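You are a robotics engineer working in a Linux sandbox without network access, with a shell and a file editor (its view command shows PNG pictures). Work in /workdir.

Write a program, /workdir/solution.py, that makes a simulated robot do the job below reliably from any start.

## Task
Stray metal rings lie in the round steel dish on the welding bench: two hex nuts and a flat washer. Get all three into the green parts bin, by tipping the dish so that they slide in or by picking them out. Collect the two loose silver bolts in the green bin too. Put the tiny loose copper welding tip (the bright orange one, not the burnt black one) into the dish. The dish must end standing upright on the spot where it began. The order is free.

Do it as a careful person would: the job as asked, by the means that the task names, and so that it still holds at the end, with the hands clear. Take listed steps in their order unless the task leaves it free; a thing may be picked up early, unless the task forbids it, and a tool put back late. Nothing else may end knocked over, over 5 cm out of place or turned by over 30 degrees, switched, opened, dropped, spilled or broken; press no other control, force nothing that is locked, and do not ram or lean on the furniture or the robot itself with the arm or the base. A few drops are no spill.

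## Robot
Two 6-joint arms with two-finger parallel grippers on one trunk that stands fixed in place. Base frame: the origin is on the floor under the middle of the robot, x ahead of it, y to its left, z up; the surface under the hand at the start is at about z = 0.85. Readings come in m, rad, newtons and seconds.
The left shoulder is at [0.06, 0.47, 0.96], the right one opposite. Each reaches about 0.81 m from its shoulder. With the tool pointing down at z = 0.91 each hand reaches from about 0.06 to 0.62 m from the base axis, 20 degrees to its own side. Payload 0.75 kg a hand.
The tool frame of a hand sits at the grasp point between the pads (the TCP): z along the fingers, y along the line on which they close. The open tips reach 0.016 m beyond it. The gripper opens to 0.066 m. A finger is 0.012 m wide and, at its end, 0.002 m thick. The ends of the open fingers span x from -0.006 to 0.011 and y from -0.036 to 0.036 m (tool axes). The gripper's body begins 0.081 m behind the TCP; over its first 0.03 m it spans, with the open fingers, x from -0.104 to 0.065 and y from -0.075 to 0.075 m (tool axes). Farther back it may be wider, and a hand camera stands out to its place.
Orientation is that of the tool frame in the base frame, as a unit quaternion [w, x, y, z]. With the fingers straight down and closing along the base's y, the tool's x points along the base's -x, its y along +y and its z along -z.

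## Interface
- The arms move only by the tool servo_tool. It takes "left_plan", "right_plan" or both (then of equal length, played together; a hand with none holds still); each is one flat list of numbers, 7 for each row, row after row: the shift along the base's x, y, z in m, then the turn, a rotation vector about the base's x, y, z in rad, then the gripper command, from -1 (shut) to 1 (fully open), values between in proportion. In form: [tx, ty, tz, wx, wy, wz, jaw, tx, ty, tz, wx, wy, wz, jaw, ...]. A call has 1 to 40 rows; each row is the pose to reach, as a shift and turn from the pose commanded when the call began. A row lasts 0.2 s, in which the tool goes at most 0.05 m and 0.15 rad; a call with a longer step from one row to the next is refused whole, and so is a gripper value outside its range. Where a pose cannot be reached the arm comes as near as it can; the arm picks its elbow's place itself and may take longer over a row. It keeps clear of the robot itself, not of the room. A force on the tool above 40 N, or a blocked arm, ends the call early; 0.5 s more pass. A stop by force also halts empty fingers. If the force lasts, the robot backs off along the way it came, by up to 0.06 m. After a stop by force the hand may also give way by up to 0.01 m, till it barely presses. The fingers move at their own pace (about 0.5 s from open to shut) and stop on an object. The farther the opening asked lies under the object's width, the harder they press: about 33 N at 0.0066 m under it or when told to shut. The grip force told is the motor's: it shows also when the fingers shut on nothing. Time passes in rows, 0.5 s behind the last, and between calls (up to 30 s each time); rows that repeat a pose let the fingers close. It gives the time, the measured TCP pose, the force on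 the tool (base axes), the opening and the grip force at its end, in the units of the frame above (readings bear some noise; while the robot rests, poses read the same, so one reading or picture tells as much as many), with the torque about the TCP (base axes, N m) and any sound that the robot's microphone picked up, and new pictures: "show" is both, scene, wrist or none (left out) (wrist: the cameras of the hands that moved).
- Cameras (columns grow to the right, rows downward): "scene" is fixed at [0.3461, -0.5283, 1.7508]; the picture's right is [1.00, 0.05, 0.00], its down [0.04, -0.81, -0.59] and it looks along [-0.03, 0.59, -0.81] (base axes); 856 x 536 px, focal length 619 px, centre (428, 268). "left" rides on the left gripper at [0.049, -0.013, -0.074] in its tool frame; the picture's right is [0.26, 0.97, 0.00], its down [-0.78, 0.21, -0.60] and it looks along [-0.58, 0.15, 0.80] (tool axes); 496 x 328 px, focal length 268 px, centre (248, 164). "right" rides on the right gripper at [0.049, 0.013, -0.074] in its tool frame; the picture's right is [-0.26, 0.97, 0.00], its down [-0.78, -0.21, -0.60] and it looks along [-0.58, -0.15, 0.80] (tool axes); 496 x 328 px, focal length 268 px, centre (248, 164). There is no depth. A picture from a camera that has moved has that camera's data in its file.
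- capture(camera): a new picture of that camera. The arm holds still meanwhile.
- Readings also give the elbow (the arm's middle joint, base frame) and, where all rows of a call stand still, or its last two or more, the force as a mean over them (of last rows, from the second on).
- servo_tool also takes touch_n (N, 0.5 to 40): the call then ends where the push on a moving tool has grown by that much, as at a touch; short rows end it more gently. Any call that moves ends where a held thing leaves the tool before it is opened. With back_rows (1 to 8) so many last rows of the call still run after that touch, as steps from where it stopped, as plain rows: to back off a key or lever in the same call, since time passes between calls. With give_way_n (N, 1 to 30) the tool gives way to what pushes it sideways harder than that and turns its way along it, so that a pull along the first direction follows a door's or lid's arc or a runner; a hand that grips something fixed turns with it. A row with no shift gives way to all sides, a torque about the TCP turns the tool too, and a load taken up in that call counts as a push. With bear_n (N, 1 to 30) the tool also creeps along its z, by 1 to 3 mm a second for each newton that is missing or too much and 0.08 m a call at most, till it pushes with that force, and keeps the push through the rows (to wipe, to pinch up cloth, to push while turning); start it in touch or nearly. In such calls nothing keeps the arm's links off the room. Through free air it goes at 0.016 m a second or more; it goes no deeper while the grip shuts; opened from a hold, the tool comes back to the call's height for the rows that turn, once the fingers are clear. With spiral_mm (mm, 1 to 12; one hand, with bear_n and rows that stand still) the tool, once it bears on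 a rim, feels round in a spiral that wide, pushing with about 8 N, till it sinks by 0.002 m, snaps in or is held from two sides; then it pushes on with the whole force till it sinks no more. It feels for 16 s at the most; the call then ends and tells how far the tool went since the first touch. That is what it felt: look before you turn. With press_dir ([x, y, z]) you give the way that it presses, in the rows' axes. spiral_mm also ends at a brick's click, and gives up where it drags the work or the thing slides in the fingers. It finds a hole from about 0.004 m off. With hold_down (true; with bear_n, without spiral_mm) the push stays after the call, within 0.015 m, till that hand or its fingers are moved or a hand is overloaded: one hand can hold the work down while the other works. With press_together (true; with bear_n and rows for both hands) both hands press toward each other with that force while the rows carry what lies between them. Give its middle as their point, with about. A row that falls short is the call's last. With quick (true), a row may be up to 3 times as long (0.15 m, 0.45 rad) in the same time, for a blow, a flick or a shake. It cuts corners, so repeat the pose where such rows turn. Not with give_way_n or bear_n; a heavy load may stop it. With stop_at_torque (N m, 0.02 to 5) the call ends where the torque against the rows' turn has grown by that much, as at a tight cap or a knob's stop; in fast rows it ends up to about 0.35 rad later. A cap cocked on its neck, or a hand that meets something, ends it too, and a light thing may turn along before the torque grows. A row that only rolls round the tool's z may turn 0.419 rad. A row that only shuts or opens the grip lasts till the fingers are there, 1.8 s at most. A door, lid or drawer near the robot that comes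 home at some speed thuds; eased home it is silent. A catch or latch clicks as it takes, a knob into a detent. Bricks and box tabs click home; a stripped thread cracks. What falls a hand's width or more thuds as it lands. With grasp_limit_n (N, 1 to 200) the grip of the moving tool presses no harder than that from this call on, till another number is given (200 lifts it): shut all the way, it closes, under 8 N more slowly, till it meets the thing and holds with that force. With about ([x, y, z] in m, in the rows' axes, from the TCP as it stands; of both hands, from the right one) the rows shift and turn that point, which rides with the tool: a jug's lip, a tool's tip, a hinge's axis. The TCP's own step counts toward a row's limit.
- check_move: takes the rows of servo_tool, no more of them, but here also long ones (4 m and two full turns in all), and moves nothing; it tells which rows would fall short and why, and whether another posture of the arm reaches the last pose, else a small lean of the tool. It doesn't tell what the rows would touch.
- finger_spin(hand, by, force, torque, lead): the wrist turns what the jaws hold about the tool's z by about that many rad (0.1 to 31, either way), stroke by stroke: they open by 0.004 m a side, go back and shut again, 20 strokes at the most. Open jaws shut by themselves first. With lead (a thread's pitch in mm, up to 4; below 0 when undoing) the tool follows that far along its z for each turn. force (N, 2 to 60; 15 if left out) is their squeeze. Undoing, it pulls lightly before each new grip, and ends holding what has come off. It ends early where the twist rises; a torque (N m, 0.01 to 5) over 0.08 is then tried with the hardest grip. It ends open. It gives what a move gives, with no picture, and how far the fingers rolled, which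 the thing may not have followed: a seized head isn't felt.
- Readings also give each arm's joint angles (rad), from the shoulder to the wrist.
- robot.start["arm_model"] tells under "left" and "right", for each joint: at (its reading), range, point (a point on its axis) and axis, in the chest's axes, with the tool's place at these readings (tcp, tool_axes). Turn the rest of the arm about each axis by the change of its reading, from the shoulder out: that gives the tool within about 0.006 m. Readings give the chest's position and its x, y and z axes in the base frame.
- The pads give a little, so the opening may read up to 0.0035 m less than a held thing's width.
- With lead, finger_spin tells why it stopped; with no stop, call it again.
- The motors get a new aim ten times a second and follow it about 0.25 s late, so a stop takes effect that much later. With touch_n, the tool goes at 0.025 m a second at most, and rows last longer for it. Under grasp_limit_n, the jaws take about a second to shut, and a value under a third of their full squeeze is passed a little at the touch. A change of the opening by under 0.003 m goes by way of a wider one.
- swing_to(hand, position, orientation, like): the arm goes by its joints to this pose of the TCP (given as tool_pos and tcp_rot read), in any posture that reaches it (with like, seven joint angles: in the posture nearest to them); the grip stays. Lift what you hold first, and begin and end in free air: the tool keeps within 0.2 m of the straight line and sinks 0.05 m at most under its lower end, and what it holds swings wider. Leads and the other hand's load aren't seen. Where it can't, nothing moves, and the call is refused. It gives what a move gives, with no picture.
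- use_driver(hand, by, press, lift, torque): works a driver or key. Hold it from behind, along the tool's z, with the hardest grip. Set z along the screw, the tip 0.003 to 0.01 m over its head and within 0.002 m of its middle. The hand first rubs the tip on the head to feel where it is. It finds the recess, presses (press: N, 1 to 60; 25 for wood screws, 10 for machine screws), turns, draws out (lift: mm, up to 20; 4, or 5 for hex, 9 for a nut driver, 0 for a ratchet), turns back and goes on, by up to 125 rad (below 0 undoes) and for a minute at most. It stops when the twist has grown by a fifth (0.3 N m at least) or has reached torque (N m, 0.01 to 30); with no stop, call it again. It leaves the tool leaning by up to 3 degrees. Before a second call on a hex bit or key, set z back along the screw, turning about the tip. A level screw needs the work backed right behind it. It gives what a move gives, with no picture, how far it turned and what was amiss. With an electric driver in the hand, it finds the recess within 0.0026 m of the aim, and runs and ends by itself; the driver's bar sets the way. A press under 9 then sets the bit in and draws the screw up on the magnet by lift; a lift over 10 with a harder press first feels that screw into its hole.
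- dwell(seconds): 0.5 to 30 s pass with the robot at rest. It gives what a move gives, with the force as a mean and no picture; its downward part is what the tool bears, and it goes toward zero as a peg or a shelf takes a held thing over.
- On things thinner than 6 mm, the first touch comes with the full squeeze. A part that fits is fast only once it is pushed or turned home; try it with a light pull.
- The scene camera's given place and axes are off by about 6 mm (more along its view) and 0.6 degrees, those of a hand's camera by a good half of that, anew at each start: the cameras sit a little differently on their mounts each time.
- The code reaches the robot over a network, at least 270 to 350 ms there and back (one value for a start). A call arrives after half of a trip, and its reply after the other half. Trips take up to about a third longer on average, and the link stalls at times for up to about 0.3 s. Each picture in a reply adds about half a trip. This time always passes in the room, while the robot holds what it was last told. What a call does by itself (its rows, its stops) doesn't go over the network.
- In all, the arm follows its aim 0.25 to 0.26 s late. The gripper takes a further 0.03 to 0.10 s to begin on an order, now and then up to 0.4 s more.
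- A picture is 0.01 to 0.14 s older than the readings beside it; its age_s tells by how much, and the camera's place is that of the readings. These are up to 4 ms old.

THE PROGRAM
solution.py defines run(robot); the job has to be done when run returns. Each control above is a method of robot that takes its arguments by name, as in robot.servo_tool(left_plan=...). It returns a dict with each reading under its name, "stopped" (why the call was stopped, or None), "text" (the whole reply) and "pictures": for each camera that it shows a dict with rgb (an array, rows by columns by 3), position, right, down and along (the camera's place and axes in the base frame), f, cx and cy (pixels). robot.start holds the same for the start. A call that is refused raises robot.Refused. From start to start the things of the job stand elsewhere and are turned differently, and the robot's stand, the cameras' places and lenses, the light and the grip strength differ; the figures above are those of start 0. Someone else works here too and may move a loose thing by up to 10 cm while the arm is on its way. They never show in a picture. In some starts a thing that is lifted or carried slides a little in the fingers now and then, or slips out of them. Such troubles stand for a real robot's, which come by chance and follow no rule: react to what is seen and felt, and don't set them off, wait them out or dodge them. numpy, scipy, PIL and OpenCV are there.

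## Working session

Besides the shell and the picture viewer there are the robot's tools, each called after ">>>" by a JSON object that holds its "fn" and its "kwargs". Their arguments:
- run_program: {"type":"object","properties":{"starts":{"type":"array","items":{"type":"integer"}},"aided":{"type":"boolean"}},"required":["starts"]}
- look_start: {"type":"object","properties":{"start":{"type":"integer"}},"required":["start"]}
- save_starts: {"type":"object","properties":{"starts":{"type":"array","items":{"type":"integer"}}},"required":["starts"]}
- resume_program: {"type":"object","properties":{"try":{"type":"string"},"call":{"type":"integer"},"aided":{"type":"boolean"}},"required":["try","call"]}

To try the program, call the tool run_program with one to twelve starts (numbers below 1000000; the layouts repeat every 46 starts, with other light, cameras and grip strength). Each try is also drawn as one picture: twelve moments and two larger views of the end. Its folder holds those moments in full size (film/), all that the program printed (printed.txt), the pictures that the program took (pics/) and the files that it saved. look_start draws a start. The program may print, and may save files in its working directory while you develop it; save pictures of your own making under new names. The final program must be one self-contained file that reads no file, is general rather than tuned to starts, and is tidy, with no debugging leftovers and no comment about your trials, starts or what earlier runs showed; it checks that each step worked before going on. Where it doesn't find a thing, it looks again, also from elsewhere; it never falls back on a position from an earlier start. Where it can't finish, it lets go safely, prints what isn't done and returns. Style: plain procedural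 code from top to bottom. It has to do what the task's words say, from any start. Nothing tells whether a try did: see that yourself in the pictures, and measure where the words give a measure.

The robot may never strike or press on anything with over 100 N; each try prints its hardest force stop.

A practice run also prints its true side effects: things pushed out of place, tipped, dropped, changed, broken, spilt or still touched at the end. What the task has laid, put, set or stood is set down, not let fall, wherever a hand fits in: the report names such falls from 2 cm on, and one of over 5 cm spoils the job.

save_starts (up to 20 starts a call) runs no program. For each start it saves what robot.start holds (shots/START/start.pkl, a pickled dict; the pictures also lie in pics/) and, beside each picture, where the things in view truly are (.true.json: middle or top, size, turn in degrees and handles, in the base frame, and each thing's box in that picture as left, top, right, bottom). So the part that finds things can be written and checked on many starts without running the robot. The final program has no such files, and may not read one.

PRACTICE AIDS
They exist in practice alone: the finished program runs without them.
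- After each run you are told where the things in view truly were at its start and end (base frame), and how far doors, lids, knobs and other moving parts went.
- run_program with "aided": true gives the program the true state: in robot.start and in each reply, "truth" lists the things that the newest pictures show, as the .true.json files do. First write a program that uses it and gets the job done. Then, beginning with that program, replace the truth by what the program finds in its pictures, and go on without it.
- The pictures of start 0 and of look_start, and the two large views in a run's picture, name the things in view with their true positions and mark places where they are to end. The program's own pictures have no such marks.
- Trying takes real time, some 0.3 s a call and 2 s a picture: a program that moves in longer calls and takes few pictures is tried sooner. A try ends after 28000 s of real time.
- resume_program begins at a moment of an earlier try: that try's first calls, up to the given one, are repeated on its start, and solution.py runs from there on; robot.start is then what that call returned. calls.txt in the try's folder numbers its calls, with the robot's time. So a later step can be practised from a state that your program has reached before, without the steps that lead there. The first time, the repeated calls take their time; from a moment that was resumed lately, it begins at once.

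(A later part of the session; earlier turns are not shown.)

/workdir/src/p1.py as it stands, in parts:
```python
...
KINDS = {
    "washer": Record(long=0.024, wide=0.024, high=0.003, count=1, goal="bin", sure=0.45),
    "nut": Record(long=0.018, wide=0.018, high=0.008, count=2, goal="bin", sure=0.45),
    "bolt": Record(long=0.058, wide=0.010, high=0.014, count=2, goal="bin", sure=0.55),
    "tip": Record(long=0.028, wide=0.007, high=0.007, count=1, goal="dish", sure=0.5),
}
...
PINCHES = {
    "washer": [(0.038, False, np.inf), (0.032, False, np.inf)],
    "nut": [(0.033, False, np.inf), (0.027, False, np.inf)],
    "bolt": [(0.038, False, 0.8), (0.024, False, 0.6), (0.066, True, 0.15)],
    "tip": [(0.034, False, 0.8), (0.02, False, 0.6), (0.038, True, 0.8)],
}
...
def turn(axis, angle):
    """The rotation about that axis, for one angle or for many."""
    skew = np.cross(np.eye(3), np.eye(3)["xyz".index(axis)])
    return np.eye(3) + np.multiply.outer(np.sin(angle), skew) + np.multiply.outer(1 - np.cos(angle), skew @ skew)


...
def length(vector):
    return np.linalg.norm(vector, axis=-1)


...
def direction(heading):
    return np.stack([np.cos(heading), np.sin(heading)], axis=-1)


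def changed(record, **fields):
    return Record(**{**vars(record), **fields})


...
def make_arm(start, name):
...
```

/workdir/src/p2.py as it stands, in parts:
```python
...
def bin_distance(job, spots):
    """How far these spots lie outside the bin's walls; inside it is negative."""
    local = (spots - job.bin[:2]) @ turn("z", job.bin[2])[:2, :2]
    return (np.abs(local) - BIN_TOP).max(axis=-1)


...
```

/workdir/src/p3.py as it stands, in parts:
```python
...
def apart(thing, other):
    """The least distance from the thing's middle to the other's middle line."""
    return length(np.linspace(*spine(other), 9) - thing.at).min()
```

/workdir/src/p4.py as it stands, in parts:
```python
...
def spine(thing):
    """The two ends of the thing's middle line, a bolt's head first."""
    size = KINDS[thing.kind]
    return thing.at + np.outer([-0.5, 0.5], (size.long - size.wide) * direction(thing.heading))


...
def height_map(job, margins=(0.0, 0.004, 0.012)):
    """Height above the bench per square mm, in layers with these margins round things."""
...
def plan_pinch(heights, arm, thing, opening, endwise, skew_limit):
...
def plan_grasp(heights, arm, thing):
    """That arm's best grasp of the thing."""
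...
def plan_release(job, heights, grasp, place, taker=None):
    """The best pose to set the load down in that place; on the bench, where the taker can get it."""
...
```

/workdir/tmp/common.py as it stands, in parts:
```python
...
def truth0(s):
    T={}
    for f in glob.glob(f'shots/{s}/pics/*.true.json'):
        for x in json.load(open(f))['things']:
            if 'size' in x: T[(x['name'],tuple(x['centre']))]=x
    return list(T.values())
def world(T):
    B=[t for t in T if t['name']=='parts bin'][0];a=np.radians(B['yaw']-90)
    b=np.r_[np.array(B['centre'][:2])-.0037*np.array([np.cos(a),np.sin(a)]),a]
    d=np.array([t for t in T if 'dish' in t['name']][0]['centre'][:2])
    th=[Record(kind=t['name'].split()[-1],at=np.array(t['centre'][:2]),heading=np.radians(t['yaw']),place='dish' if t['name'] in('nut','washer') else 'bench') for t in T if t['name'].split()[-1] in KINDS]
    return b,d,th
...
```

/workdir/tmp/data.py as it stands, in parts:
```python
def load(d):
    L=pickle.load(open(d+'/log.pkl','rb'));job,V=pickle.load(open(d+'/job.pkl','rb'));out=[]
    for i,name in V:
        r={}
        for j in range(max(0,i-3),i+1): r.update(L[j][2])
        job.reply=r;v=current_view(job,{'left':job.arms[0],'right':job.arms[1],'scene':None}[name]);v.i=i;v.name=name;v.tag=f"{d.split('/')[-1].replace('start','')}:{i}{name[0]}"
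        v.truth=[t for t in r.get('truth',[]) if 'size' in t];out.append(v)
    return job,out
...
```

```bash
cd /workdir && cat src/p2.py
```

```text
# ---------------------------------------------------------------- cameras

def given_camera(picture):
    axes = Rotation.from_matrix(np.c_[picture["right"], picture["down"], picture["along"]])
    return Record(origin=np.array(picture["position"], float), axes=axes.as_matrix(),
                  f=picture["f"], centre=np.array([picture["cx"], picture["cy"]]) - 0.5,
                  rgb=np.array(picture["rgb"], np.float32))


def white_balance(picture):
    """Gains that make the picture's dull parts, mostly the bench, a neutral grey."""
    colours = np.asarray(picture["rgb"], np.float32).reshape(-1, 3) + 1
    low, high = colours.min(axis=1), colours.max(axis=1)
    dull = colours[(low > 30) & (high < 200) & (low > 0.68 * high)]
    return np.median(dull[:, 1:2] / dull, axis=0)


def nudged(view, error):
    return changed(view, origin=view.origin + error[:3], axes=rotation(error[3:]) @ view.axes)


def project(view, points):
    local = (points - view.origin) @ view.axes
    return view.centre + view.f * local[..., :2] / np.maximum(local[..., 2:], 1e-3)


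def back_project(view, pixel, height):
    ray = view.axes @ np.r_[(pixel - view.centre) / view.f, 1]
    return view.origin + ray * (BENCH + height - view.origin[2]) / min(ray[2], -1e-3)


def sample(image, pixels):
    return ndimage.map_coordinates(image, [pixels[..., 1], pixels[..., 0]], order=1,
                                   mode="nearest", output=np.float32)


def silhouette(view, hulls):
    mask = np.zeros(view.rgb.shape[:2], np.uint8)
    for hull in hulls:
        pixels = np.round(np.clip(project(view, hull), -4000, 4000) * 16).astype(np.int32)
        cv2.fillConvexPoly(mask, cv2.convexHull(pixels), 1, shift=4)
    return mask


def grown(mask, pixels):
    disc = cv2.getStructuringElement(cv2.MORPH_ELLIPSE, (2 * pixels + 1, 2 * pixels + 1))
    return cv2.dilate(mask.astype(np.uint8), disc)


def signed_distance(mask):
    inside = mask.astype(np.uint8)
    return np.where(inside, 0.5 - cv2.distanceTransform(inside, cv2.DIST_L2, 5),
                    cv2.distanceTransform(1 - inside, cv2.DIST_L2, 5) - 0.5)


def arm_hulls(arm, joints):
    """Convex pieces that enclose the whole arm."""
    position, axes = forward(arm, joints)
    elbow, wrist = elbow_place(arm, joints), position - arm.hand * axes[:, 2]
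    girth = corners([-0.04] * 3, [0.04] * 3)
    hand = finger_hulls(arm.gap) + [corners(*box) for box in HAND_BOXES]
    return ([np.vstack([elbow + girth, end + girth]) for end in (arm.shoulder, wrist)]
            + [hull @ axes.T + position for hull in hand])


def located(view, error):
    """The view with its camera placed by these joint offsets, or by this scene camera error."""
    if view.arm is None:
        camera = nudged(view.given, error)
        return changed(view, origin=camera.origin, axes=camera.axes)
    position, axes = forward(view.arm, view.joints + error)
    return changed(view, origin=position + axes @ view.arm.mount.origin,
                   axes=axes @ view.arm.mount.axes)


def current_view(job, arm):
    """The newest picture of that hand (None: the scene), with the part that the robot hides."""
    name = arm.name if arm else "scene"
    given = given_camera(job.reply["pictures"][name])
    given.rgb *= job.gains[name]
    if arm is None:
        view = located(changed(given, given=given, arm=None), job.scene_error)
        hulls = [hull for each in job.arms for hull in arm_hulls(each, true_joints(job, each))]
        view.hidden = grown(silhouette(view, hulls), 6)
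    else:
        view = located(changed(given, arm=arm, joints=read_joints(job.reply, arm)), arm.offset)
        view.hidden = grown(silhouette(arm.mount, finger_hulls(finger_gap(job, arm))), 2)
    view.hidden[:3] = view.hidden[-3:] = view.hidden[:, :3] = view.hidden[:, -3:] = 1
    return view


def finger_outline(gap):
    """Points on the fingers' edges as a hand camera sees them, and the edges' directions."""
    points, directions = [], []
    for side in (-1, 1):
        half = side * gap / 2
        for start, step, sense in (
                ((0.0083, half + side * 0.0025, 0.016), (0.0059, side * 0.0116, -0.028), -side),
                ((0.0083, half, 0.016), (-0.0096, 0, 0), side),
                ((-0.0013, half, 0.016), (-0.0099, side * 0.0027, -0.028), side)):
            points.append(start + np.outer(np.linspace(0.12, 0.88, 11), step))
            directions.append(np.outer(np.full(11, sense), step))
    return np.vstack(points), np.vstack(directions)


def fit_mount(arm, reply):
    """Where the camera sits on the tool, from the outline of the open fingers in its picture."""
    camera = given_camera(reply["pictures"][arm.name])
    position, axes = forward(arm, read_joints(reply, arm))
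    mount = changed(camera, origin=(camera.origin - position) @ axes, axes=axes.T @ camera.axes)
    bright = cv2.GaussianBlur(camera.rgb.max(axis=2), (0, 0), 0.8)
    points, directions = finger_outline(reply[arm.name + "_finger_gap"])
    outward = (project(mount, points + 0.01 * directions) - project(mount, points))[:, ::-1] * [-1, 1]
    outward /= length(outward)[:, None]

    shifts = np.array(list(product(np.arange(-0.012, 0.0121, 0.001), repeat=3)))
    pixels, shade = project(mount, points - shifts[:, None]), np.log(bright + 10)
    contrast = sample(shade, pixels + 2 * outward) - sample(shade, pixels - 2 * outward)
    best = np.clip(contrast, -0.3, 0.5).mean(axis=1).argmax()

    steps = np.arange(-3, 3.01, 0.1)
    line = pixels[best] + steps[:, None, None] * outward
    rise = sample(bright, line + outward) - sample(bright, line - outward)
    edges = pixels[best] + steps[ndimage.gaussian_filter1d(rise, 5, axis=0).argmax(axis=0), None] * outward

    def misfit(error):
        miss = ((project(nudged(mount, error), points) - edges) * outward).sum(axis=1)
        return np.r_[miss / 0.5, error[:3] / 0.003, error[3:] / 0.006]

    return nudged(mount, least_squares(misfit, np.r_[shifts[best], 0, 0, 0], x_scale=0.003,
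                                       loss="soft_l1").x)


# ---------------------------------------------------------------- the bin

def green_mask(view):
    red, green, blue = cv2.split(cv2.GaussianBlur(view.rgb, (0, 0), 0.7))
    excess = (green - np.maximum(red, blue)) / (np.minimum(green, 100) + 12)
    return ndimage.binary_fill_holes(ndimage.binary_opening(excess > 0.16))


def from_bin(pose, points):
    return np.asarray(points) @ turn("z", pose[2]).T + [pose[0], pose[1], BENCH]


def bin_distance(job, spots):
    """How far these spots lie outside the bin's walls; inside it is negative."""
    local = (spots - job.bin[:2]) @ turn("z", job.bin[2])[:2, :2]
    return (np.abs(local) - BIN_TOP).max(axis=-1)


def bin_corner(end, side, height):
    half = np.add(BIN_FOOT, np.subtract(BIN_TOP, BIN_FOOT) * height / BIN_HEIGHT)
    return np.array([end * half[0], side * half[1], height])


def bin_walls():
    """The bin's walls and bottom as quadrangles in its own frame."""
    walls = [[bin_corner(*a, 0), bin_corner(*b, 0), bin_corner(*b, top), bin_corner(*a, top)]
             for a, b, top in (((1, 1), (-1, 1), BIN_HEIGHT), ((-1, 1), (-1, -1), BIN_HEIGHT),
                               ((-1, -1), (1, -1), BIN_HEIGHT), ((1, -1), (1, 1), BIN_FRONT))]
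    walls.append([wall[0] for wall in walls])
    for side in (-1, 1):
        low, high = bin_corner(1, side, BIN_FRONT), bin_corner(1, side, BIN_HEIGHT)
        walls.append([low, high] + [[x, side * BIN_NOTCH, z] for x, _, z in (high, low)])
    return np.array(walls)


def bin_outline(view, pose):
    """Those points on the bin's edges (in its own frame) that show as its outline in the view."""
    walls = bin_walls()
    points = np.vstack([np.linspace(a, b, int(length(b - a) / 0.005))[1:-1]
                        for wall in walls for a, b in zip(wall, np.roll(wall, 1, axis=0))])
    points = np.unique(points.round(5), axis=0)
    pixels = project(view, from_bin(pose, points))
    depth = sample(signed_distance(silhouette(view, from_bin(pose, walls))), pixels)
    return points[(np.abs(depth) < 1.3) & (sample(view.hidden, pixels) == 0)]


def green_distance(view):
    """Pixels to the outline of the green area, which is carried on behind what hides it."""
    nearest = ndimage.distance_transform_edt(view.hidden, return_distances=False, return_indices=True)
    green = ndimage.binary_fill_holes(green_mask(view)[nearest[0], nearest[1]])
    return cv2.GaussianBlur(signed_distance(green), (0, 0), 1)


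def softened(miss, scale):
    return miss / np.sqrt(1 + np.abs(miss) / scale) / (2 * scale)


def bin_overlap(view, pose, green):
    model, seen = silhouette(view, from_bin(pose, bin_walls())), view.hidden == 0
    either = (green | model) & grown(model, 12) & seen
    return (green & model & seen).sum() / (either.sum() + 50)


def refine_bin(view, pose):
    distance = green_distance(view)
    for scale in (8, 3, 1):
        points, before = bin_outline(view, pose), pose

        def misfit(trial):
            miss = sample(distance, project(view, from_bin(trial, points)))
            return np.r_[softened(miss, scale), (trial - before) / [0.02, 0.02, 0.2]]

        pose = solve(misfit, pose)
    return pose


def solve(misfit, start):
    """Least squares, with difference steps large enough for values read from pictures."""
    fit = least_squares(lambda x: misfit(start + x - 1), np.ones(len(start)), diff_step=1e-4,
                        x_scale=0.01, max_nfev=15, ftol=1e-4)
    return start + fit.x - 1


def in_area(point):
    return bool(np.all((AREA[0] < point[:2]) & (point[:2] < AREA[1])))


def find_bin(view):
    """The bin's x, y and heading, or None."""
    green = green_mask(view)
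    _, _, stats, middles = cv2.connectedComponentsWithStats(grown(green, 3))
    patches = [(area, back_project(view, middle, BIN_HEIGHT / 2))
               for area, middle in zip(stats[1:, cv2.CC_STAT_AREA], middles[1:])]
    patches = [patch for patch in patches if patch[0] > 800 and in_area(patch[1])]
    if not patches:
        return None
    x, y, _ = max(patches, key=lambda patch: patch[0])[1]
    poses = [refine_bin(view, np.array([x, y, heading])) for heading in np.arange(8) * np.pi / 4]
    overlaps = [bin_overlap(view, pose, green) for pose in poses]
    return poses[np.argmax(overlaps)] if max(overlaps) > 0.75 else None


def fit_calibration(job, views, pose):
    """Fit the bin's pose, the scene camera's error and all joint offsets to the bin's outlines."""
    spread = np.r_[[0.006] * 3, [0.01] * 3, [0.02, 0.008, 0.008, 0.05, 0.025, 0.04] * 2]
    distances = [green_distance(view) for view in views]
    slots = [{None: 3, "left": 9, "right": 15}[view.arm and view.arm.name] for view in views]
    values = np.r_[pose, np.zeros(18)]

    def placed(trial):
        return [located(view, trial[slot:slot + 6]) for view, slot in zip(views, slots)]

    for scale in (16, 8, 4, 2, 1, 1):
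        outlines = [bin_outline(view, values[:3]) for view in placed(values)]

        def misses(trial):
            return np.concatenate([sample(distance, project(view, from_bin(trial[:3], points)))
                                   for view, distance, points in zip(placed(trial), distances, outlines)])

        values = solve(lambda trial: np.r_[softened(misses(trial), scale), trial[3:] / spread], values)
    return np.minimum(np.abs(misses(values)), 6).mean(), values
```

```bash
cd /workdir && cat src/p3.py; cat tmp/dev.sh; cat tmp/common.py; cat tmp/t_plan.py
```

```text
# ---------------------------------------------------------------- the dish and the loose things

def circle_match(view, area, step, circles, faint):
    """For each spot of a grid over the area, how well edges follow each (radius, height) circle."""
    spots = np.dstack(np.meshgrid(*(np.arange(low, high, step) for low, high in area.T)))
    matches = []
    for radius, height in circles:
        pixels = project(view, np.dstack([spots, np.full(spots.shape[:2], BENCH + height)])).astype(np.float32)
        grey = cv2.remap(view.rgb, pixels, None, cv2.INTER_CUBIC, borderMode=cv2.BORDER_REPLICATE).mean(axis=2)
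        dy, dx = np.gradient(cv2.GaussianBlur(grey, (0, 0), 1) - 0.9 * cv2.GaussianBlur(grey, (0, 0), 3))
        energy = dx * dx + dy * dy
        weight = (sample(view.hidden, pixels) == 0) / (energy / 2 + cv2.GaussianBlur(energy, (0, 0), 3) / 2 + faint ** 2)
        glare = ndimage.grey_closing(grey, 5)  # in glare, only dark specks are left of an edge
        specks = grown((glare > max(215, 0.9 * grey.max())) & (grey < glare - 10), 2)
        reach = int(radius / step) + 4
        y, x = np.mgrid[-reach:reach + 1, -reach:reach + 1]
        band = np.exp(-(np.hypot(x, y) - radius / step) ** 2 / 2)
        band, angle = band / band.sum(), 2 * np.arctan2(y, x)
        matches.append(cv2.filter2D((dx * dx - dy * dy) * weight, -1, band * np.cos(angle), borderType=0)
                       + cv2.filter2D(2 * dx * dy * weight, -1, band * np.sin(angle), borderType=0)
                       + cv2.filter2D(0.5 * specks, -1, band, borderType=0))
    return spots, np.array(matches)


def peaks(image, size, least):
    """Rows and columns of the local maxima above that value, highest first."""
    found = np.argwhere((image == ndimage.maximum_filter(image, size)) & (image > least))
    return [tuple(cell) for cell in found[np.argsort(-image[tuple(found.T)])]]


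def find_dish(view):
    """The middle of the dish, or None."""
    spots, matches = circle_match(view, AREA, 0.0015, [DISH_RIM, DISH_FLOOR], 2)
    best = peaks(0.65 * matches[0] + 0.35 * matches[1], 20, 0.38)
    return spots[best[0]] if best else None


def find_bench_edge(views):
    """The x of the bench's near edge: the farthest long line that runs across in front of the robot."""
    x, y = np.meshgrid(np.arange(0.1, 0.4, 0.002), np.arange(-0.5, 0.5, 0.01))
    steps, shown = [], []
    for view in views:
        pixels = project(view, np.dstack([x, y, np.full(x.shape, BENCH)]))
        steps += list(ndimage.morphological_gradient(np.log(sample(view.rgb.mean(axis=2), pixels) + 10), (1, 5)) > 0.3)
        shown += list(sample(grown(view.hidden | green_mask(view), 5), pixels) == 0)
    shares = np.sum(steps, axis=0, where=shown) / (np.sum(shown, axis=0) + 10)
    return x[0, shares >= 0.6 * shares.max()].max() - 0.004


def place_of(job, at):
    if bin_distance(job, at) < 0:
        return "bin"
    return "dish" if length(at - job.dish) < DISH_RIM[0] else "bench"


def middle_of(thing):
    return np.r_[thing.at, BENCH + FLOORS[thing.place] + KINDS[thing.kind].high / 2]


def in_sight(view, walls, point):
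    """Whether the view shows this point well: near, not too aslant, and not behind anything."""
    ray = view.origin - point
    way = point + np.outer(np.linspace(0.004, min(BIN_HEIGHT, ray[2]), 40), ray / ray[2])
    return (length(ray) / view.f < (0.0017 if view.arm else 0.003) and ray[2] > 0.25 * length(ray)
            and sample(view.hidden, project(view, point[None]))[0] == 0 and dipping(walls, way[None])[0, 0] < 0)


def match_rings(view, place, middle, reach):
    area, found = middle + np.array([[-1], [1]]) * (reach + 0.015), []
    for kind, radii in RING_EDGES.items():
        circles = [(radius, FLOORS[place] + KINDS[kind].high) for radius in radii]
        spots, matches = circle_match(view, area, 0.0005, circles, 0.7 if place == "dish" else 2)
        scores = (matches.mean(axis=0) + matches.min(axis=0)) / 2
        found += [Record(kind=kind, at=spots[cell], heading=0.0, place=place, score=scores[cell])
                  for cell in peaks(scores, 25, LIKELY * KINDS[kind].sure)]
    return found


def rod_pattern(kind):
    """For each side and end of a bolt or tip, pairs of points on it and off it, along and across."""
    end, side = KINDS[kind].long / 2, KINDS[kind].wide / 2
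    neck = -end + (0.012 if kind == "bolt" else 0.002)
    parts = []
    for way in (-1, 1):
        parts.append([[(x, way * 0.4 * side), (x, way * (side + off))]
                      for x, off in zip(np.linspace(neck, end - 0.003, 12), [0.003, 0.007, 0.003] * 4)])
        parts.append([[(way * (end - off / 2), fan * 0.0015), (way * (end + off), fan * 0.7 * off)]
                      for off in (0.004, 0.006, 0.008, 0.011) for fan in (-1, 0, 1)])
    if kind == "bolt":
        parts.append([[(on - end, y), (neck + on, y)] for on in (0.002, 0.003, 0.004)
                      for y in (-0.0075, -0.006, 0.006, 0.0075)])
    return np.array(parts)


def match_rod(view, image, kind, place, middle):
    """The bolt or tip near that spot which stands out best in the image; a line without an end scores low."""
    pattern, height = rod_pattern(kind), BENCH + FLOORS[place] + KINDS[kind].high / 2 + 0.001

    def shades(trials):
        at = np.c_[trials[:, :2], np.full(len(trials), height)]
        along = turn("z", trials[:, 2])[..., 0]
        across = np.cross(along, at - view.origin)
        axes = np.stack([along, across / length(across)[:, None]], axis=1)
        return np.moveaxis(sample(image, project(view, at[:, None, None, None] + pattern @ axes[:, None, None])), -1, 0)

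    def contrast(on, off):
        return np.nan_to_num(np.tanh(on - off), nan=0.15)

    def cost(trials):
        return -np.average(contrast(*shades(trials)).mean(axis=2), axis=1, weights=[2, 1, 2, 1, 1][:len(pattern)])

    reach = KINDS[kind].long / 2
    best, least = search(cost, np.r_[middle - reach, -4], np.r_[middle + reach, 4])
    both = np.array([best, best + [0, 0, np.pi]])
    best = both[cost(both).argmin()]
    on, off = shades(best[None])[:, 0, :4]
    weakest_part = np.quantile(contrast(on, off), 0.25, axis=1).min()
    clearest_end = contrast(np.median(np.nan_to_num(on)), off[1::2]).min(axis=1).max()
    score = (min(weakest_part, clearest_end) - least) / 2
    return Record(kind=kind, at=best[:2], heading=best[2], place=place, score=score)


def find_things(job, view, walls):
    """The rings, bolts and tips that the view shows on the bench, in the dish and in the bin."""
    scale = view.f / length(back_project(view, view.centre * [1, 0.7], 0) - view.origin) / 1000  # pixels per mm
    red, green, blue = cv2.split(cv2.GaussianBlur(view.rgb, (0, 0), 0.5))
    white = np.min([red, green, blue], axis=0) + 20
    silver = np.where(green_mask(view), 15 - 6 * np.clip((2 * green - red - blue) / white, 0, 0.45),
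                      3 * np.log(white) - 4 * np.clip((red - blue) / white, -0.1, 0.1))
    copper = np.minimum(5 * np.log((red + 80) / (blue + 80)), 2)
    found = match_rings(view, "dish", job.dish, DISH_FLOOR[0])
    for kind, image in (("bolt", silver), ("tip", copper)):
        image = cv2.GaussianBlur(ndimage.grey_closing(image, int(4 * scale) + 1), (0, 0), 0.7 * scale)
        shrink = min(0.5 / scale, 1)
        small = cv2.GaussianBlur(cv2.resize(image, None, fx=shrink, fy=shrink, interpolation=cv2.INTER_AREA), (0, 0), 1)
        spots = peaks(cv2.GaussianBlur(ndimage.white_tophat(small, 15), (0, 0), 1.5), 15, 0.35)
        image[view.hidden > 0] = np.nan
        for cell, (place, floor) in product(spots, FLOORS.items()):
            seed = back_project(view, (np.array(cell[::-1]) + 0.5) / shrink - 0.5, floor + 0.005)
            if in_area(seed) and place_of(job, seed[:2]) == place and in_sight(view, walls, seed):
                if kind == "tip" or place != "dish":
                    found.append(match_rod(view, image, kind, place, seed[:2]))
                if kind == "bolt" and place != "dish":
                    found += match_rings(view, place, seed[:2], 0.012)
    things = []
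    for thing in sorted(found, key=lambda thing: -thing.score):
        if (thing.score > LIKELY * KINDS[thing.kind].sure and place_of(job, thing.at) == thing.place
                and 0 < thing.at[0] - job.edge < FRONT and in_sight(view, walls, middle_of(thing))
                and all(apart(thing, other) > 0.01 for other in things)):
            things.append(changed(thing, seen_by=view.arm))
    return things


def apart(thing, other):
    """The least distance from the thing's middle to the other's middle line."""
    return length(np.linspace(*spine(other), 9) - thing.at).min()


cd /workdir; cat src/p1.py src/p2.py src/p3.py src/p4.py src/p5.py src/p6.py tmp/rec.py > solution.py; python -c "import solution"
import pickle,sys,json,time,glob
def truth0(s):
    T={}
    for f in glob.glob(f'shots/{s}/pics/*.true.json'):
        for x in json.load(open(f))['things']:
            if 'size' in x: T[(x['name'],tuple(x['centre']))]=x
    return list(T.values())
def world(T):
    B=[t for t in T if t['name']=='parts bin'][0];a=np.radians(B['yaw']-90)
    b=np.r_[np.array(B['centre'][:2])-.0037*np.array([np.cos(a),np.sin(a)]),a]
    d=np.array([t for t in T if 'dish' in t['name']][0]['centre'][:2])
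    th=[Record(kind=t['name'].split()[-1],at=np.array(t['centre'][:2]),heading=np.radians(t['yaw']),place='dish' if t['name'] in('nut','washer') else 'bench') for t in T if t['name'].split()[-1] in KINDS]
    return b,d,th
np.set_printoptions(suppress=True,linewidth=220,precision=3)
exec(''.join(open(f).read() for f in('src/p1.py','src/p2.py','src/p3.py','src/p4.py','tmp/common.py')))
from multiprocessing import Pool
cv2.setNumThreads(1)
def one(s):
    st=pickle.load(open(f'shots/{s}/start.pkl','rb'));job=Record(arms=[make_arm(st,n) for n in('left','right')])
    job.bin,job.dish,things=world(truth0(s));rng=np.random.default_rng(s);out=[]
    for th in things:
        job.things=[x for x in things if x is not th];H=height_map(job)
        for rep in range(1 if th.kind=='nut' else 3):
            for _ in range(1000):
                t=changed(th,at=th.at+rng.uniform(.04,.10)*direction(rng.uniform(0,7)),heading=th.heading+rng.normal()*.2)
                S=np.linspace(*spine(t),9);r=KINDS[t.kind].wide/2+.004*(t.kind=='bolt');W=np.linspace(th.at,t.at,20)
                if t.place=='dish': ok=length(t.at-job.dish)<.06-r
                else: ok=bin_distance(job,S).min()>r and bin_distance(job,W).min()>r and length(S-job.dish).min()>.075+r and t.at[0]>.245
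                if ok and all(apart(t,o)>r+KINDS[o.kind].wide/2 for o in job.things): break
            G=[plan_grasp(H,a,t) for a in job.arms if length(t.at-a.shoulder[:2])<.82]
            g=min(G,key=lambda g:g.cost) if G else None
            out.append((s,t.kind,t.at.round(3),round(float(bin_distance(job,S).min()),3),round(float(length(t.at-job.dish)),3),round(float(min(apart(t,o) for o in job.things)),3),round(float(g.cost),2) if g else 99,g and g.values.round(2),g and float(g.opening)))
    return out
if __name__=='__main__':
    with Pool(2) as p: R=sum(p.map(one,[1,3,4,7,14,15,17,20,21,22,24,31],1),[])
    for k in KINDS:
        c=np.array([r[6] for r in R if r[1]==k]);print(k,len(c),'>0.3',(c>.3).sum(),'>0.6',(c>.6).sum(),'fault',(c>=5).sum())
    for r in R:
        if r[6]>.7: print(*r)
```

```bash
cd /workdir && python tmp/rep.py 'runs/017*' | cut -c1-220 | head -120
```

```text
== runs/017_start107 calls 384 views 19 plans 8 miss [1.9 3.1 6. ] binchk min 149 worst [182   2] ['[1.04, 1.83]']
  149    truth nut moved [45. 38.  0.] to [ 0.443 -0.085  0.868]
  197 SETBACK regrasp
== runs/017_start47 calls 435 views 21 plans 10 miss [1.9 4.  6.3] binchk min 174 worst [209   0] ['[0.84, 1.88]']
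  123    truth bin moved [-3.  0.  0.] to [0.529 0.118 0.912]
  296 SETBACK the bolt is not seen where it was
== runs/017_start55 calls 389 views 20 plans 8 miss [1.3 3.3 6. ] binchk min 113 worst [159   0] ['[0.96, 1.72]']
  242 SETBACK stopped in row 9 (left hand): the held thing left the tool; the commanded pose is now the measured one
  380    truth bolt moved [ 174. -197. -163.] to [0.557 0.132 0.86 ]
  380    truth nut moved [ 205.  185. -146.] to [0.582 0.098 0.858]
== runs/017_start60 calls 469 views 32 plans 9 miss [2.  3.6 6.2] binchk min 55 worst [134   2] ['[0.99, 1.79]']
  77    truth dish moved [-1. -3.  0.] to [ 0.369 -0.071  0.871]
  80 SETBACK stopped in row 13 (left hand): the held thing left the tool; the commanded pose is now the measured one
  249    truth bolt moved [ 33. -51.   0.] to [0.528 0.31  0.859]
  252 SETBACK the bolt is not seen where it was
  259    truth nut moved [  38.  206. -147.] to [0.364 0.152 0.858]
  371 SETBACK stopped in row 10 (right hand): the held thing left the tool; the commanded pose is now the measured one
  392 SETBACK the tip is not seen where it was
== runs/017_start61 calls 355 views 18 plans 7 miss [1.7 3.7 5.1] binchk min 109 worst [177   1] ['[0.9, 2.01]']
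  238 !! servo_tool stopped in row 1 (left hand): the force on the tool passed its limit at 40 N (the read
  346    truth nut moved [ -24.  -65. -174.] to [0.403 0.042 0.858]
== runs/017_start65 calls 333 views 18 plans 7 miss [1.7 3.5 6.9] binchk min 103 worst [228   0] ['[0.88, 1.56]']
  53 PLAN washer [ 0.505 -0.1815] right [122. -0. -0.] 0.0 0.038 0.05 bin [ 0.5843 -0.0204] [-80. 4. 36.] 0.043 0.63
  140 PLAN nut [ 0.531 -0.2205] right [141. -0. 0.] 0.0 0.033 0.04 bin [ 0.498 -0.0406] [-169. 14. -0.] 0.046 0.65
  148    truth nut moved [-39.  33.   0.] to [ 0.493 -0.187  0.868]
  149 SETBACK the nut has been moved
  157 PLAN nut [ 0.491 -0.1905] right [-114. -1. 0.] 0.0 0.033 0.07 bin [0.573 0.0346] [ 87. -28. -32.] 0.019 0.31
  201 PLAN bolt [0.6246 0.1503] left [-60. -24. 1.] 0.001 0.038 0.11 bin [ 0.4868 -0.017 ] [102. 25. -1.] 0.058 0.9
  241 PLAN bolt [0.4808 0.225 ] left [102. 0. -0.] 0.0 0.038 0.05 bin [ 0.4846 -0.0152] [102. 25. 0.] 0.057 0.87
  320    truth bolt moved [  72. -280. -178.] to [ 0.549 -0.054  0.86 ]
== runs/017_start67 calls 717 views 65 plans 6 miss [1.6 3.2 5.2] binchk min 36 worst [223 210] ['[0.87, 1.86]']
  43    truth bin moved [ 17. -67.   0.] to [0.365 0.117 0.912]
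  48 SETBACK the bin has been moved
  65 SETBACK regrasp
  275 SETBACK no hand can take the tip from where it lies to the dish
  292 SETBACK no hand can take the tip from where it lies to the dish
  300 SETBACK no hand can take the tip from where it lies to the dish
  311 SETBACK no hand can take the tip from where it lies to the dish
  319 SETBACK no hand can take the tip from where it lies to the dish
  325 SETBACK no hand can take the tip from where it lies to the dish
  334 SETBACK no hand can take the tip from where it lies to the dish
  343 SETBACK no hand can take the tip from where it lies to the dish
  350 SETBACK no hand can take the tip from where it lies to the dish
  367 SETBACK no hand can take the tip from where it lies to the dish
  421 SETBACK no hand can take the tip from where it lies to the dish
  430 SETBACK no hand can take the tip from where it lies to the dish
  440 SETBACK no hand can take the tip from where it lies to the dish
  468 SETBACK no hand can take the tip from where it lies to the dish
  478 SETBACK no hand can take the tip from where it lies to the dish
  486 SETBACK no hand can take the tip from where it lies to the dish
  505 SETBACK no hand can take the tip from where it lies to the dish
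  515 SETBACK no hand can take the tip from where it lies to the dish
  522 SETBACK no hand can take the tip from where it lies to the dish
  531 SETBACK no hand can take the tip from where it lies to the dish
  574 SETBACK no hand can take the tip from where it lies to the dish
  591 SETBACK no hand can take the tip from where it lies to the dish
  599 SETBACK no hand can take the tip from where it lies to the dish
  610 SETBACK no hand can take the tip from where it lies to the dish
  619 SETBACK no hand can take the tip from where it lies to the dish
  628 SETBACK no hand can take the tip from where it lies to the dish
  638 SETBACK no hand can take the tip from where it lies to the dish
  647 SETBACK no hand can take the tip from where it lies to the dish
  657 SETBACK no hand can take the tip from where it lies to the dish
  675 SETBACK no hand can take the tip from where it lies to the dish
== runs/017_start70 calls 419 views 22 plans 10 miss [1.9 3.8 6.3] binchk min 88 worst [170   0] ['[0.77, 1.91]']
  47 PLAN washer [ 0.412 -0.1885] right [-180. -0. -0.] 0.0 0.038 0.04 bin [0.3861 0.0836] [-105. 19. 0.] 0.026 0.35
  121 PLAN nut [ 0.44 -0.2345] right [137. 5. 1.] 0.0 0.033 0.13 bin [0.3868 0.082 ] [-106. 19. 1.] 0.025 0.37
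  219 SETBACK the bolt is not seen where it was
  235    truth bolt moved [62. 24.  0.] to [0.516 0.258 0.859]
  236 SETBACK the bolt is not seen where it was
  347 SETBACK the tip is not seen where it was
== runs/017_start72 calls 405 views 20 plans 9 miss [2.1 3.9 5.5] binchk min 193 worst [223   0] ['[0.95, 1.62]']
  63    truth dish moved [ 4. -1.  0.] to [ 0.426 -0.201  0.871]
  231    truth bin moved [ 4. -4.  0.] to [0.522 0.077 0.912]
== runs/017_start81 calls 354 views 19 plans 8 miss [1.9 3.5 5.3] binchk min 63 worst [152   0] ['[0.86, 2.05]']
  104    truth nut moved [47. 47.  0.] to [0.393 0.016 0.868]
  105 SETBACK the nut has been moved
  209 !! servo_tool stopped in row 1 (left hand): the force on the tool passed its limit at 40 N (the read
  211 SETBACK the bolt slipped out
  268 !! servo_tool stopped in row 1 (left hand): the force on the tool passed its limit at 46 N (the read
  330    truth dish moved [ 3. -1.  0.] to [ 0.373 -0.012  0.871]
```

```bash
cd /workdir && ls runs/017_start67 | head; grep -n "SEEN\|calib\|EDGE" runs/017_start67/notes.txt | cut -c1-220 | sed -n '1,12p;30,45p'; tail -20 runs/017_start67/printed.txt | cut -c1-200; cat tmp/rec.py
```

```text
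calls.txt
film
film.png
job.pkl
log.pkl
notes.txt
pics
printed.txt
solution.py
33:[40] calib [0.87, 1.86] [0.3557 0.1869 2.8819] [ 0.7  0.2  0.1 -0.1 -0.1 -1.7  0.1  0.3  0.2 -0.2 -2.8  2.1]
34:[40] EDGE 0.22800000000000012
35:[40] SEEN None dish [ 0.3835 -0.0785] washer dish [ 0.381 -0.061] 0.91; bolt bench [0.364 0.332] 0.85; bolt bench [0.32  0.406] 0.83; tip bench [0.496 0.041] 0.76; nut dish [ 0.357 -0.101] 0.62; nut dish [ 0.405 -0.10
36:[40] SEEN left dish None 
37:[40] SEEN left dish None tip bench [0.491 0.041] 0.83
38:[40] SEEN left dish None 
39:[40] SEEN left dish None bolt bench [0.319 0.407] 0.88; bolt bench [0.344 0.346] 0.47
40:[40] SEEN right dish [ 0.379 -0.08 ] tip bench [0.491 0.04 ] 0.83; washer dish [ 0.376 -0.063] 0.61; nut dish [ 0.353 -0.103] 0.58; nut dish [ 0.401 -0.103] 0.39
41:[40] SEEN right dish None 
42:[40] SEEN right dish None bolt bench [0.231 0.111] 0.64
43:[40] SEEN right dish None tip bench [0.492 0.038] 0.86; washer dish [ 0.376 -0.064] 0.79
56:[54] SEEN right dish [ 0.379  -0.0845] washer dish [ 0.376 -0.065] 0.80; nut dish [ 0.4   -0.105] 0.78; nut dish [ 0.353 -0.105] 0.72
199:[197] SEEN left dish None bolt bench [0.354 0.333] 0.50
201:[199] SEEN left dish None bolt bench [0.352 0.334] 0.51
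209:[207] SEEN left dish None bolt bench [0.351 0.335] 0.59
225:[225] SEEN None dish [ 0.3835 -0.08  ] bolt bench [0.32  0.406] 0.85; bolt bin [0.324 0.121] 0.83; washer bin [0.355 0.11 ] 0.82; tip bench [0.496 0.041] 0.74; nut bin [0.356 0.078] 0.59
229:[228] SEEN left dish None bolt bench [0.316 0.407] 0.86
233:[232] SEEN left dish None bolt bench [0.311 0.406] 0.87
235:[234] SEEN left dish None bolt bench [0.309 0.406] 0.50
243:[242] SEEN left dish None bolt bench [0.309 0.407] 0.76
260:[260] SEEN None dish [ 0.3835 -0.08  ] bolt bin [0.388 0.086] 0.84; bolt bin [0.324 0.122] 0.83; washer bin [0.355 0.11 ] 0.81; tip bench [0.496 0.041] 0.74; nut bin [0.356 0.078] 0.59
266:[266] SEEN left dish None nut bin [0.346 0.08 ] 0.58; bolt bin [0.317 0.124] 0.43; bolt bin [0.381 0.089] 0.43
275:[275] SEEN right dish None tip bench [0.492 0.035] 0.44
283:[283] SEEN right dish None 
292:[292] SEEN left dish None washer bin [0.352 0.11 ] 1.08; nut bin [0.389 0.16 ] 0.90; bolt bin [0.385 0.088] 0.86; bolt bin [0.322 0.123] 0.72; nut bin [0.354 0.078] 0.68; tip bench [0.495 0.043] 0.63
300:[300] SEEN left dish None tip bench [0.495 0.044] 0.91; nut bin [0.356 0.08 ] 0.61; bolt bin [0.387 0.093] 0.43
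310:[311] SEEN right dish None tip bench [0.493 0.036] 0.95
318:[319] SEEN right dish None tip bench [0.492 0.036] 0.70
Trying again: no hand can take the tip from where it lies to the dish
Trying again: no hand can take the tip from where it lies to the dish
Trying again: no hand can take the tip from where it lies to the dish
Trying again: no hand can take the tip from where it lies to the dish
Trying again: no hand can take the tip from where it lies to the dish
Trying again: no hand can take the tip from where it lies to the dish
Trying again: no hand can take the tip from where it lies to the dish
Trying again: no hand can take the tip from where it lies to the dish
Trying again: no hand can take the tip from where it lies to the dish
Trying again: no hand can take the tip from where it lies to the dish
Trying again: no hand can take the tip from where it lies to the dish
Trying again: no hand can take the tip from where it lies to the dish
Trying again: no hand can take the tip from where it lies to the dish
Trying again: no hand can take the tip from where it lies to the dish
Trying again: no hand can take the tip from where it lies to the dish
Trying again: no hand can take the tip from where it lies to the dish
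Trying again: no hand can take the tip from where it lies to the dish
Trying again: no hand can take the tip from where it lies to the dish
Trying again: no hand can take the tip from where it lies to the dish
Not done: 1 tip not known to be in the dish.

import pickle, traceback, zlib, time as _time
np.set_printoptions(suppress=True, linewidth=200, precision=4)
_LOG = []
_NOTES = []
_JOB = []
_VIEWS = []
_cv = current_view
def current_view(job, arm):
    _VIEWS.append((len(_LOG) - 1, arm.name if arm else 'scene')); return _cv(job, arm)
def note(*a): _NOTES.append(f"[{len(_LOG)-1}] " + ' '.join(str(x) for x in a))
def _TRUTH(job, arm):
    if not arm.load: job.reply = {**job.reply, **job.robot.capture(camera=arm.name)}; current_view(job, arm)
class _Rec:
    def __init__(s, r): s.r = r; s.start = r.start; s.Refused = r.Refused; _LOG.append(('start', {}, r.start))
    def __getattr__(s, n):
        def f(**k):
            out = getattr(s.r, n)(**k); _LOG.append((n, k, out))
            extra = [x for x in out if x not in s.start and 'mean force' not in x and 'allow a turn' not in x and 'so far' not in x and x != 'taken']
            if out['stopped'] or extra: note('   !!', n, out['stopped'], [(x, out[x]) for x in extra])
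            return out
        return f
_run = run
def run(robot):
    try: _run(_Rec(robot))
    except Exception: note(traceback.format_exc()); print(traceback.format_exc()[-600:])
    finally:
        pickle.dump(_LOG, open('log.pkl', 'wb')); _JOB and pickle.dump((changed(_JOB[0], robot=None), _VIEWS), open('job.pkl', 'wb')); open('notes.txt', 'w').write('\n'.join(_NOTES) + '\n')
```

```bash
cd /workdir && ls runs/ | tail -30; ls runs/017_start67/film | head -20
```

```text
013_start24
013_start25
014_start15
014_start19
014_start24
014_start26
014_start27
014_start28
014_start29
014_start30
015_start31
015_start32
016_start31
016_start32
016_start33
016_start34
016_start35
016_start53
016_start61
016_start75
017_start107
017_start47
017_start55
017_start60
017_start61
017_start65
017_start67
017_start70
017_start72
017_start81
00_0s.png
01_151s.png
02_406s.png
03_640s.png
04_938s.png
05_1066s.png
06_1251s.png
07_1355s.png
08_1474s.png
09_1547s.png
10_1613s.png
11_1664s.png
```

View /workdir/runs/017_start67/film/11_1664s.png

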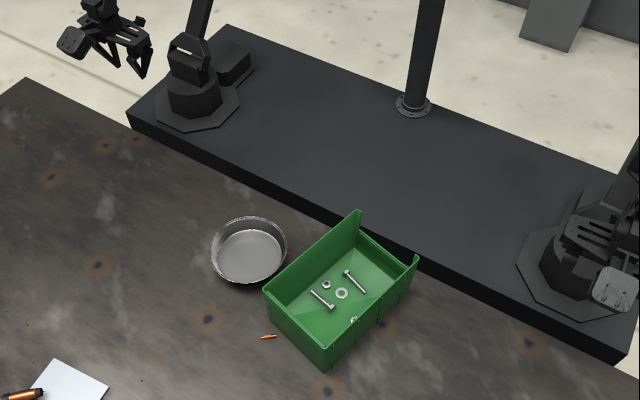

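```bash
cd /workdir && cat > tmp/t_67.py <<'E'
exec(''.join(open(f).read() for f in('src/p1.py','src/p2.py','src/p3.py','src/p4.py','tmp/common.py')))
job,_=pickle.load(open('runs/017_start67/job.pkl','rb'))
print(job.bin,job.dish,[(t.kind,t.place,t.at.round(3),round(t.heading,2)) for t in job.things])
t=Record(kind='tip',at=np.array([.493,.038]),heading=np.radians(-50),place='bench')
job.things=[x for x in job.things if x.kind!='tip']
print(bin_distance(job,spine(t)), (t.at-job.bin[:2])@turn('z',job.bin[2])[:2,:2])
H=height_map(job)
for a in job.arms:
    for p in PINCHES['tip']:
        g=plan_pinch(H,a,t,*p);print(a.name,p,round(g.cost,2),np.degrees(g.values[:3]).round(),g.values[3], round(plan_release(job,H,g,'dish').cost,2))
E
export OMP_NUM_THREADS=1 OPENBLAS_NUM_THREADS=1; python tmp/t_67.py
```

```text
[0.373 0.119 2.895] [ 0.376 -0.083] [('washer', 'bin', array([0.345, 0.111]), 0.0), ('nut', 'bin', array([0.384, 0.16 ]), 0.0), ('bolt', 'bin', array([0.38 , 0.087]), np.float64(-1.87)), ('nut', 'bin', array([0.347, 0.078]), 0.0), ('bolt', 'bin', array([0.316, 0.119]), np.float64(-1.9))]
[0.01  0.027] [-0.136  0.049]
left (0.034, False, 0.8) 8.24 [-23. -11.  -5.] 0.006777945995775445 0.13
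left (0.02, False, 0.6) 8.42 [-25.  -9. -12.] 0.00716648390741192 0.13
left (0.038, True, 0.8) 8.91 [ 11. -25.   3.] 0.0 0.12
right (0.034, False, 0.8) 7.93 [142. -27.  -7.] 0.00735 0.13
right (0.02, False, 0.6) 6.24 [117. -48. -12.] 0.007345020536390638 0.14
right (0.038, True, 0.8) 8.93 [ 12. -29.   6.] 0.0 0.11
```

```bash
cd /workdir && python tmp/rep.py 'runs/01[0-7]*' | grep "truth .* moved" | grep " 0\.\] to" | awk '{$1="";print}' | cut -c1-90 | python -c "
import sys,re
import numpy as np
for l in sys.stdin:
    v=np.array(re.findall(r'-?\d+\.?\d*',l)[:2],float)
    if np.hypot(*v)>20: print(l.strip(), round(np.hypot(*v)))
"; ls -d runs/01[0-7]* | wc -l
cat > tmp/t_plan2.py <<'E'
exec(''.join(open(f).read() for f in('src/p1.py','src/p2.py','src/p3.py','src/p4.py','tmp/common.py')))
from multiprocessing import Pool
cv2.setNumThreads(1)
def best(job,t):
    H=height_map(job)
    G=[plan_grasp(H,a,t) for a in job.arms if length(t.at-a.shoulder[:2])<.82]
    return min(g.cost for g in G) if G else 99
def one(s):
    st=pickle.load(open(f'shots/{s}/start.pkl','rb'));job=Record(arms=[make_arm(st,n) for n in('left','right')])
    b0,job.dish,things=world(truth0(s));rng=np.random.default_rng(s);out=[]
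    for rep in range(8):
        for _ in range(1000):
            job.bin=b0+np.r_[rng.uniform(.05,.10)*direction(rng.uniform(0,7)),0]
            ok=bin_distance(job,job.dish)>.075 and all(bin_distance(job,np.linspace(*spine(t),9)).min()>.008 for t in things) and job.bin[0]>.3
            if ok: break
        for th in things:
            if bin_distance(job,th.at)<min(.09,bin_distance(changed(job,bin=b0),th.at)):
                job.things=[x for x in things if x is not th]
                out.append((s,'bin',changed(job),th,best(job,th)))
    job.bin=b0
    for th in things:
        if th.place=='dish':continue
        job.things=[x for x in things if x is not th]
        for rep in range(4):
            for _ in range(1000):
                t=changed(th,at=th.at+rng.uniform(.05,.10)*direction(rng.uniform(0,7)),heading=th.heading+rng.normal()*.2)
                S=np.linspace(*spine(t),9);r=KINDS[t.kind].wide/2+.004;W=np.linspace(th.at,t.at,20)
                ok=bin_distance(job,S).min()>r and bin_distance(job,W).min()>r and length(S-job.dish).min()>.075+r and t.at[0]>.245
                if ok and all(apart(t,o)>r+KINDS[o.kind].wide/2 for o in job.things): break
            out.append((s,'thing',changed(job),t,best(job,t)))
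    return out
if __name__=='__main__':
    with Pool(2) as p: R=sum(p.map(one,range(36),1),[])
    pickle.dump(R,open('tmp/hard.pkl','wb'))
    for w in('bin','thing'):
      for k in KINDS:
        c=np.array([r[4] for r in R if r[3].kind==k and r[1]==w]);print(w,k,len(c),'>0.3',(c>.3).sum(),'>0.6',(c>.6).sum(),'fault',(c>=5).sum())
    for s,w,j,t,c in R:
        if c>=5: print(s,w,t.kind,t.at.round(3),j.bin.round(2),round(float(bin_distance(j,spine(t)).min()),3),round(float(length(t.at-j.dish)),3),round(c,2))
E
export OMP_NUM_THREADS=1 OPENBLAS_NUM_THREADS=1; time python tmp/t_plan2.py
```

```text
truth bin moved [49. 58. 0.] to [0.435 0.222 0.912] 76
truth nut moved [-30. 46. 0.] to [ 0.364 -0.006 0.868] 55
truth nut moved [-19. 52. 0.] to [ 0.375 -0.357 0.868] 55
truth nut moved [33. 31. 0.] to [ 0.381 -0.186 0.868] 45
truth bolt moved [26. 57. 0.] to [0.402 0.305 0.859] 63
truth bin moved [-73. 34. 0.] to [0.458 0.176 0.912] 81
truth bolt moved [ 18. -47. 0.] to [ 0.324 -0.265 0.859] 50
truth bolt moved [40. 32. 0.] to [0.601 0.35 0.859] 51
truth nut moved [46. 37. 0.] to [ 0.564 -0.233 0.868] 59
truth bolt moved [-56. 5. 0.] to [0.361 0.452 0.859] 56
truth nut moved [-48. 30. 0.] to [ 0.389 -0.19 0.868] 57
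truth tip moved [-56. -21. 0.] to [ 0.529 -0.312 0.853] 60
truth bolt moved [80. 4. 0.] to [0.375 0.176 0.859] 80
truth nut moved [-33. 40. 0.] to [ 0.361 -0.049 0.868] 52
truth dish moved [ 26. -64. 0.] to [ 0.497 -0.314 0.871] 69
truth dish moved [-24. 55. 0.] to [ 0.473 -0.259 0.871] 60
truth dish moved [ 26. -67. 0.] to [ 0.396 -0.237 0.871] 72
truth nut moved [51. 6. 0.] to [ 0.337 -0.16 0.868] 51
truth washer moved [-55. -99. 0.] to [0.228 0.113 1.017] 113
truth nut moved [ 19. -57. 0.] to [ 0.294 -0.129 0.854] 60
truth nut moved [ 13. -36. 0.] to [ 0.307 -0.165 0.854] 38
truth nut moved [45. 38. 0.] to [ 0.443 -0.085 0.868] 59
truth bolt moved [ 33. -51. 0.] to [0.528 0.31 0.859] 61
truth nut moved [-39. 33. 0.] to [ 0.493 -0.187 0.868] 51
truth bin moved [ 17. -67. 0.] to [0.365 0.117 0.912] 69
truth bolt moved [62. 24. 0.] to [0.516 0.258 0.859] 66
truth nut moved [47. 47. 0.] to [0.393 0.016 0.868] 66
55
Still running in the background as job /tmp/bash_jobs.1000/1f4f2853704b (pid 5979).
```

```bash
tail -n +29 /tmp/bash_jobs.1000/1f4f2853704b/stdout | cut -c1-150
```

```text
bin washer 58 >0.3 0 >0.6 0 fault 0
bin nut 14 >0.3 0 >0.6 0 fault 0
bin bolt 155 >0.3 21 >0.6 7 fault 6
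bin tip 50 >0.3 23 >0.6 5 fault 3
thing washer 0 >0.3 0 >0.6 0 fault 0
thing nut 0 >0.3 0 >0.6 0 fault 0
thing bolt 288 >0.3 11 >0.6 2 fault 1
thing tip 144 >0.3 34 >0.6 13 fault 5
4 thing tip [0.609 0.1  ] [ 0.42  0.18 -2.78] 0.07 0.273 6.54
4 thing tip [0.66  0.047] [ 0.42  0.18 -2.78] 0.139 0.3 6.09
6 bin bolt [0.538 0.104] [ 0.45  0.07 -4.42] 0.01 0.342 8.73
6 bin bolt [0.538 0.104] [ 0.44  0.03 -4.42] 0.033 0.342 6.37
6 bin bolt [0.538 0.104] [ 0.45  0.07 -4.42] 0.012 0.342 8.5
7 bin bolt [0.54  0.254] [ 0.43  0.23 -1.5 ] 0.022 0.388 6.37
14 thing tip [0.524 0.077] [ 0.39  0.16 -3.61] 0.03 0.212 6.17
20 bin bolt [0.561 0.318] [ 0.47  0.25 -1.61] 0.014 0.374 8.8
20 bin tip [0.619 0.083] [ 0.47  0.25 -1.61] 0.072 0.228 5.85
20 bin tip [0.619 0.083] [ 0.47  0.19 -1.61] 0.072 0.228 6.57
20 thing bolt [0.521 0.244] [ 0.42  0.22 -1.61] 0.012 0.29 7.2
20 thing tip [0.686 0.046] [ 0.42  0.22 -1.61] 0.185 0.276 5.76
21 bin tip [0.486 0.037] [ 0.35  0.09 -3.4 ] 0.014 0.168 6.11
21 thing tip [0.468 0.084] [ 0.35  0.18 -3.4 ] 0.01 0.195 6.54
33 bin bolt [0.343 0.194] [0.34 0.1  0.19] 0.013 0.346 6.64
```

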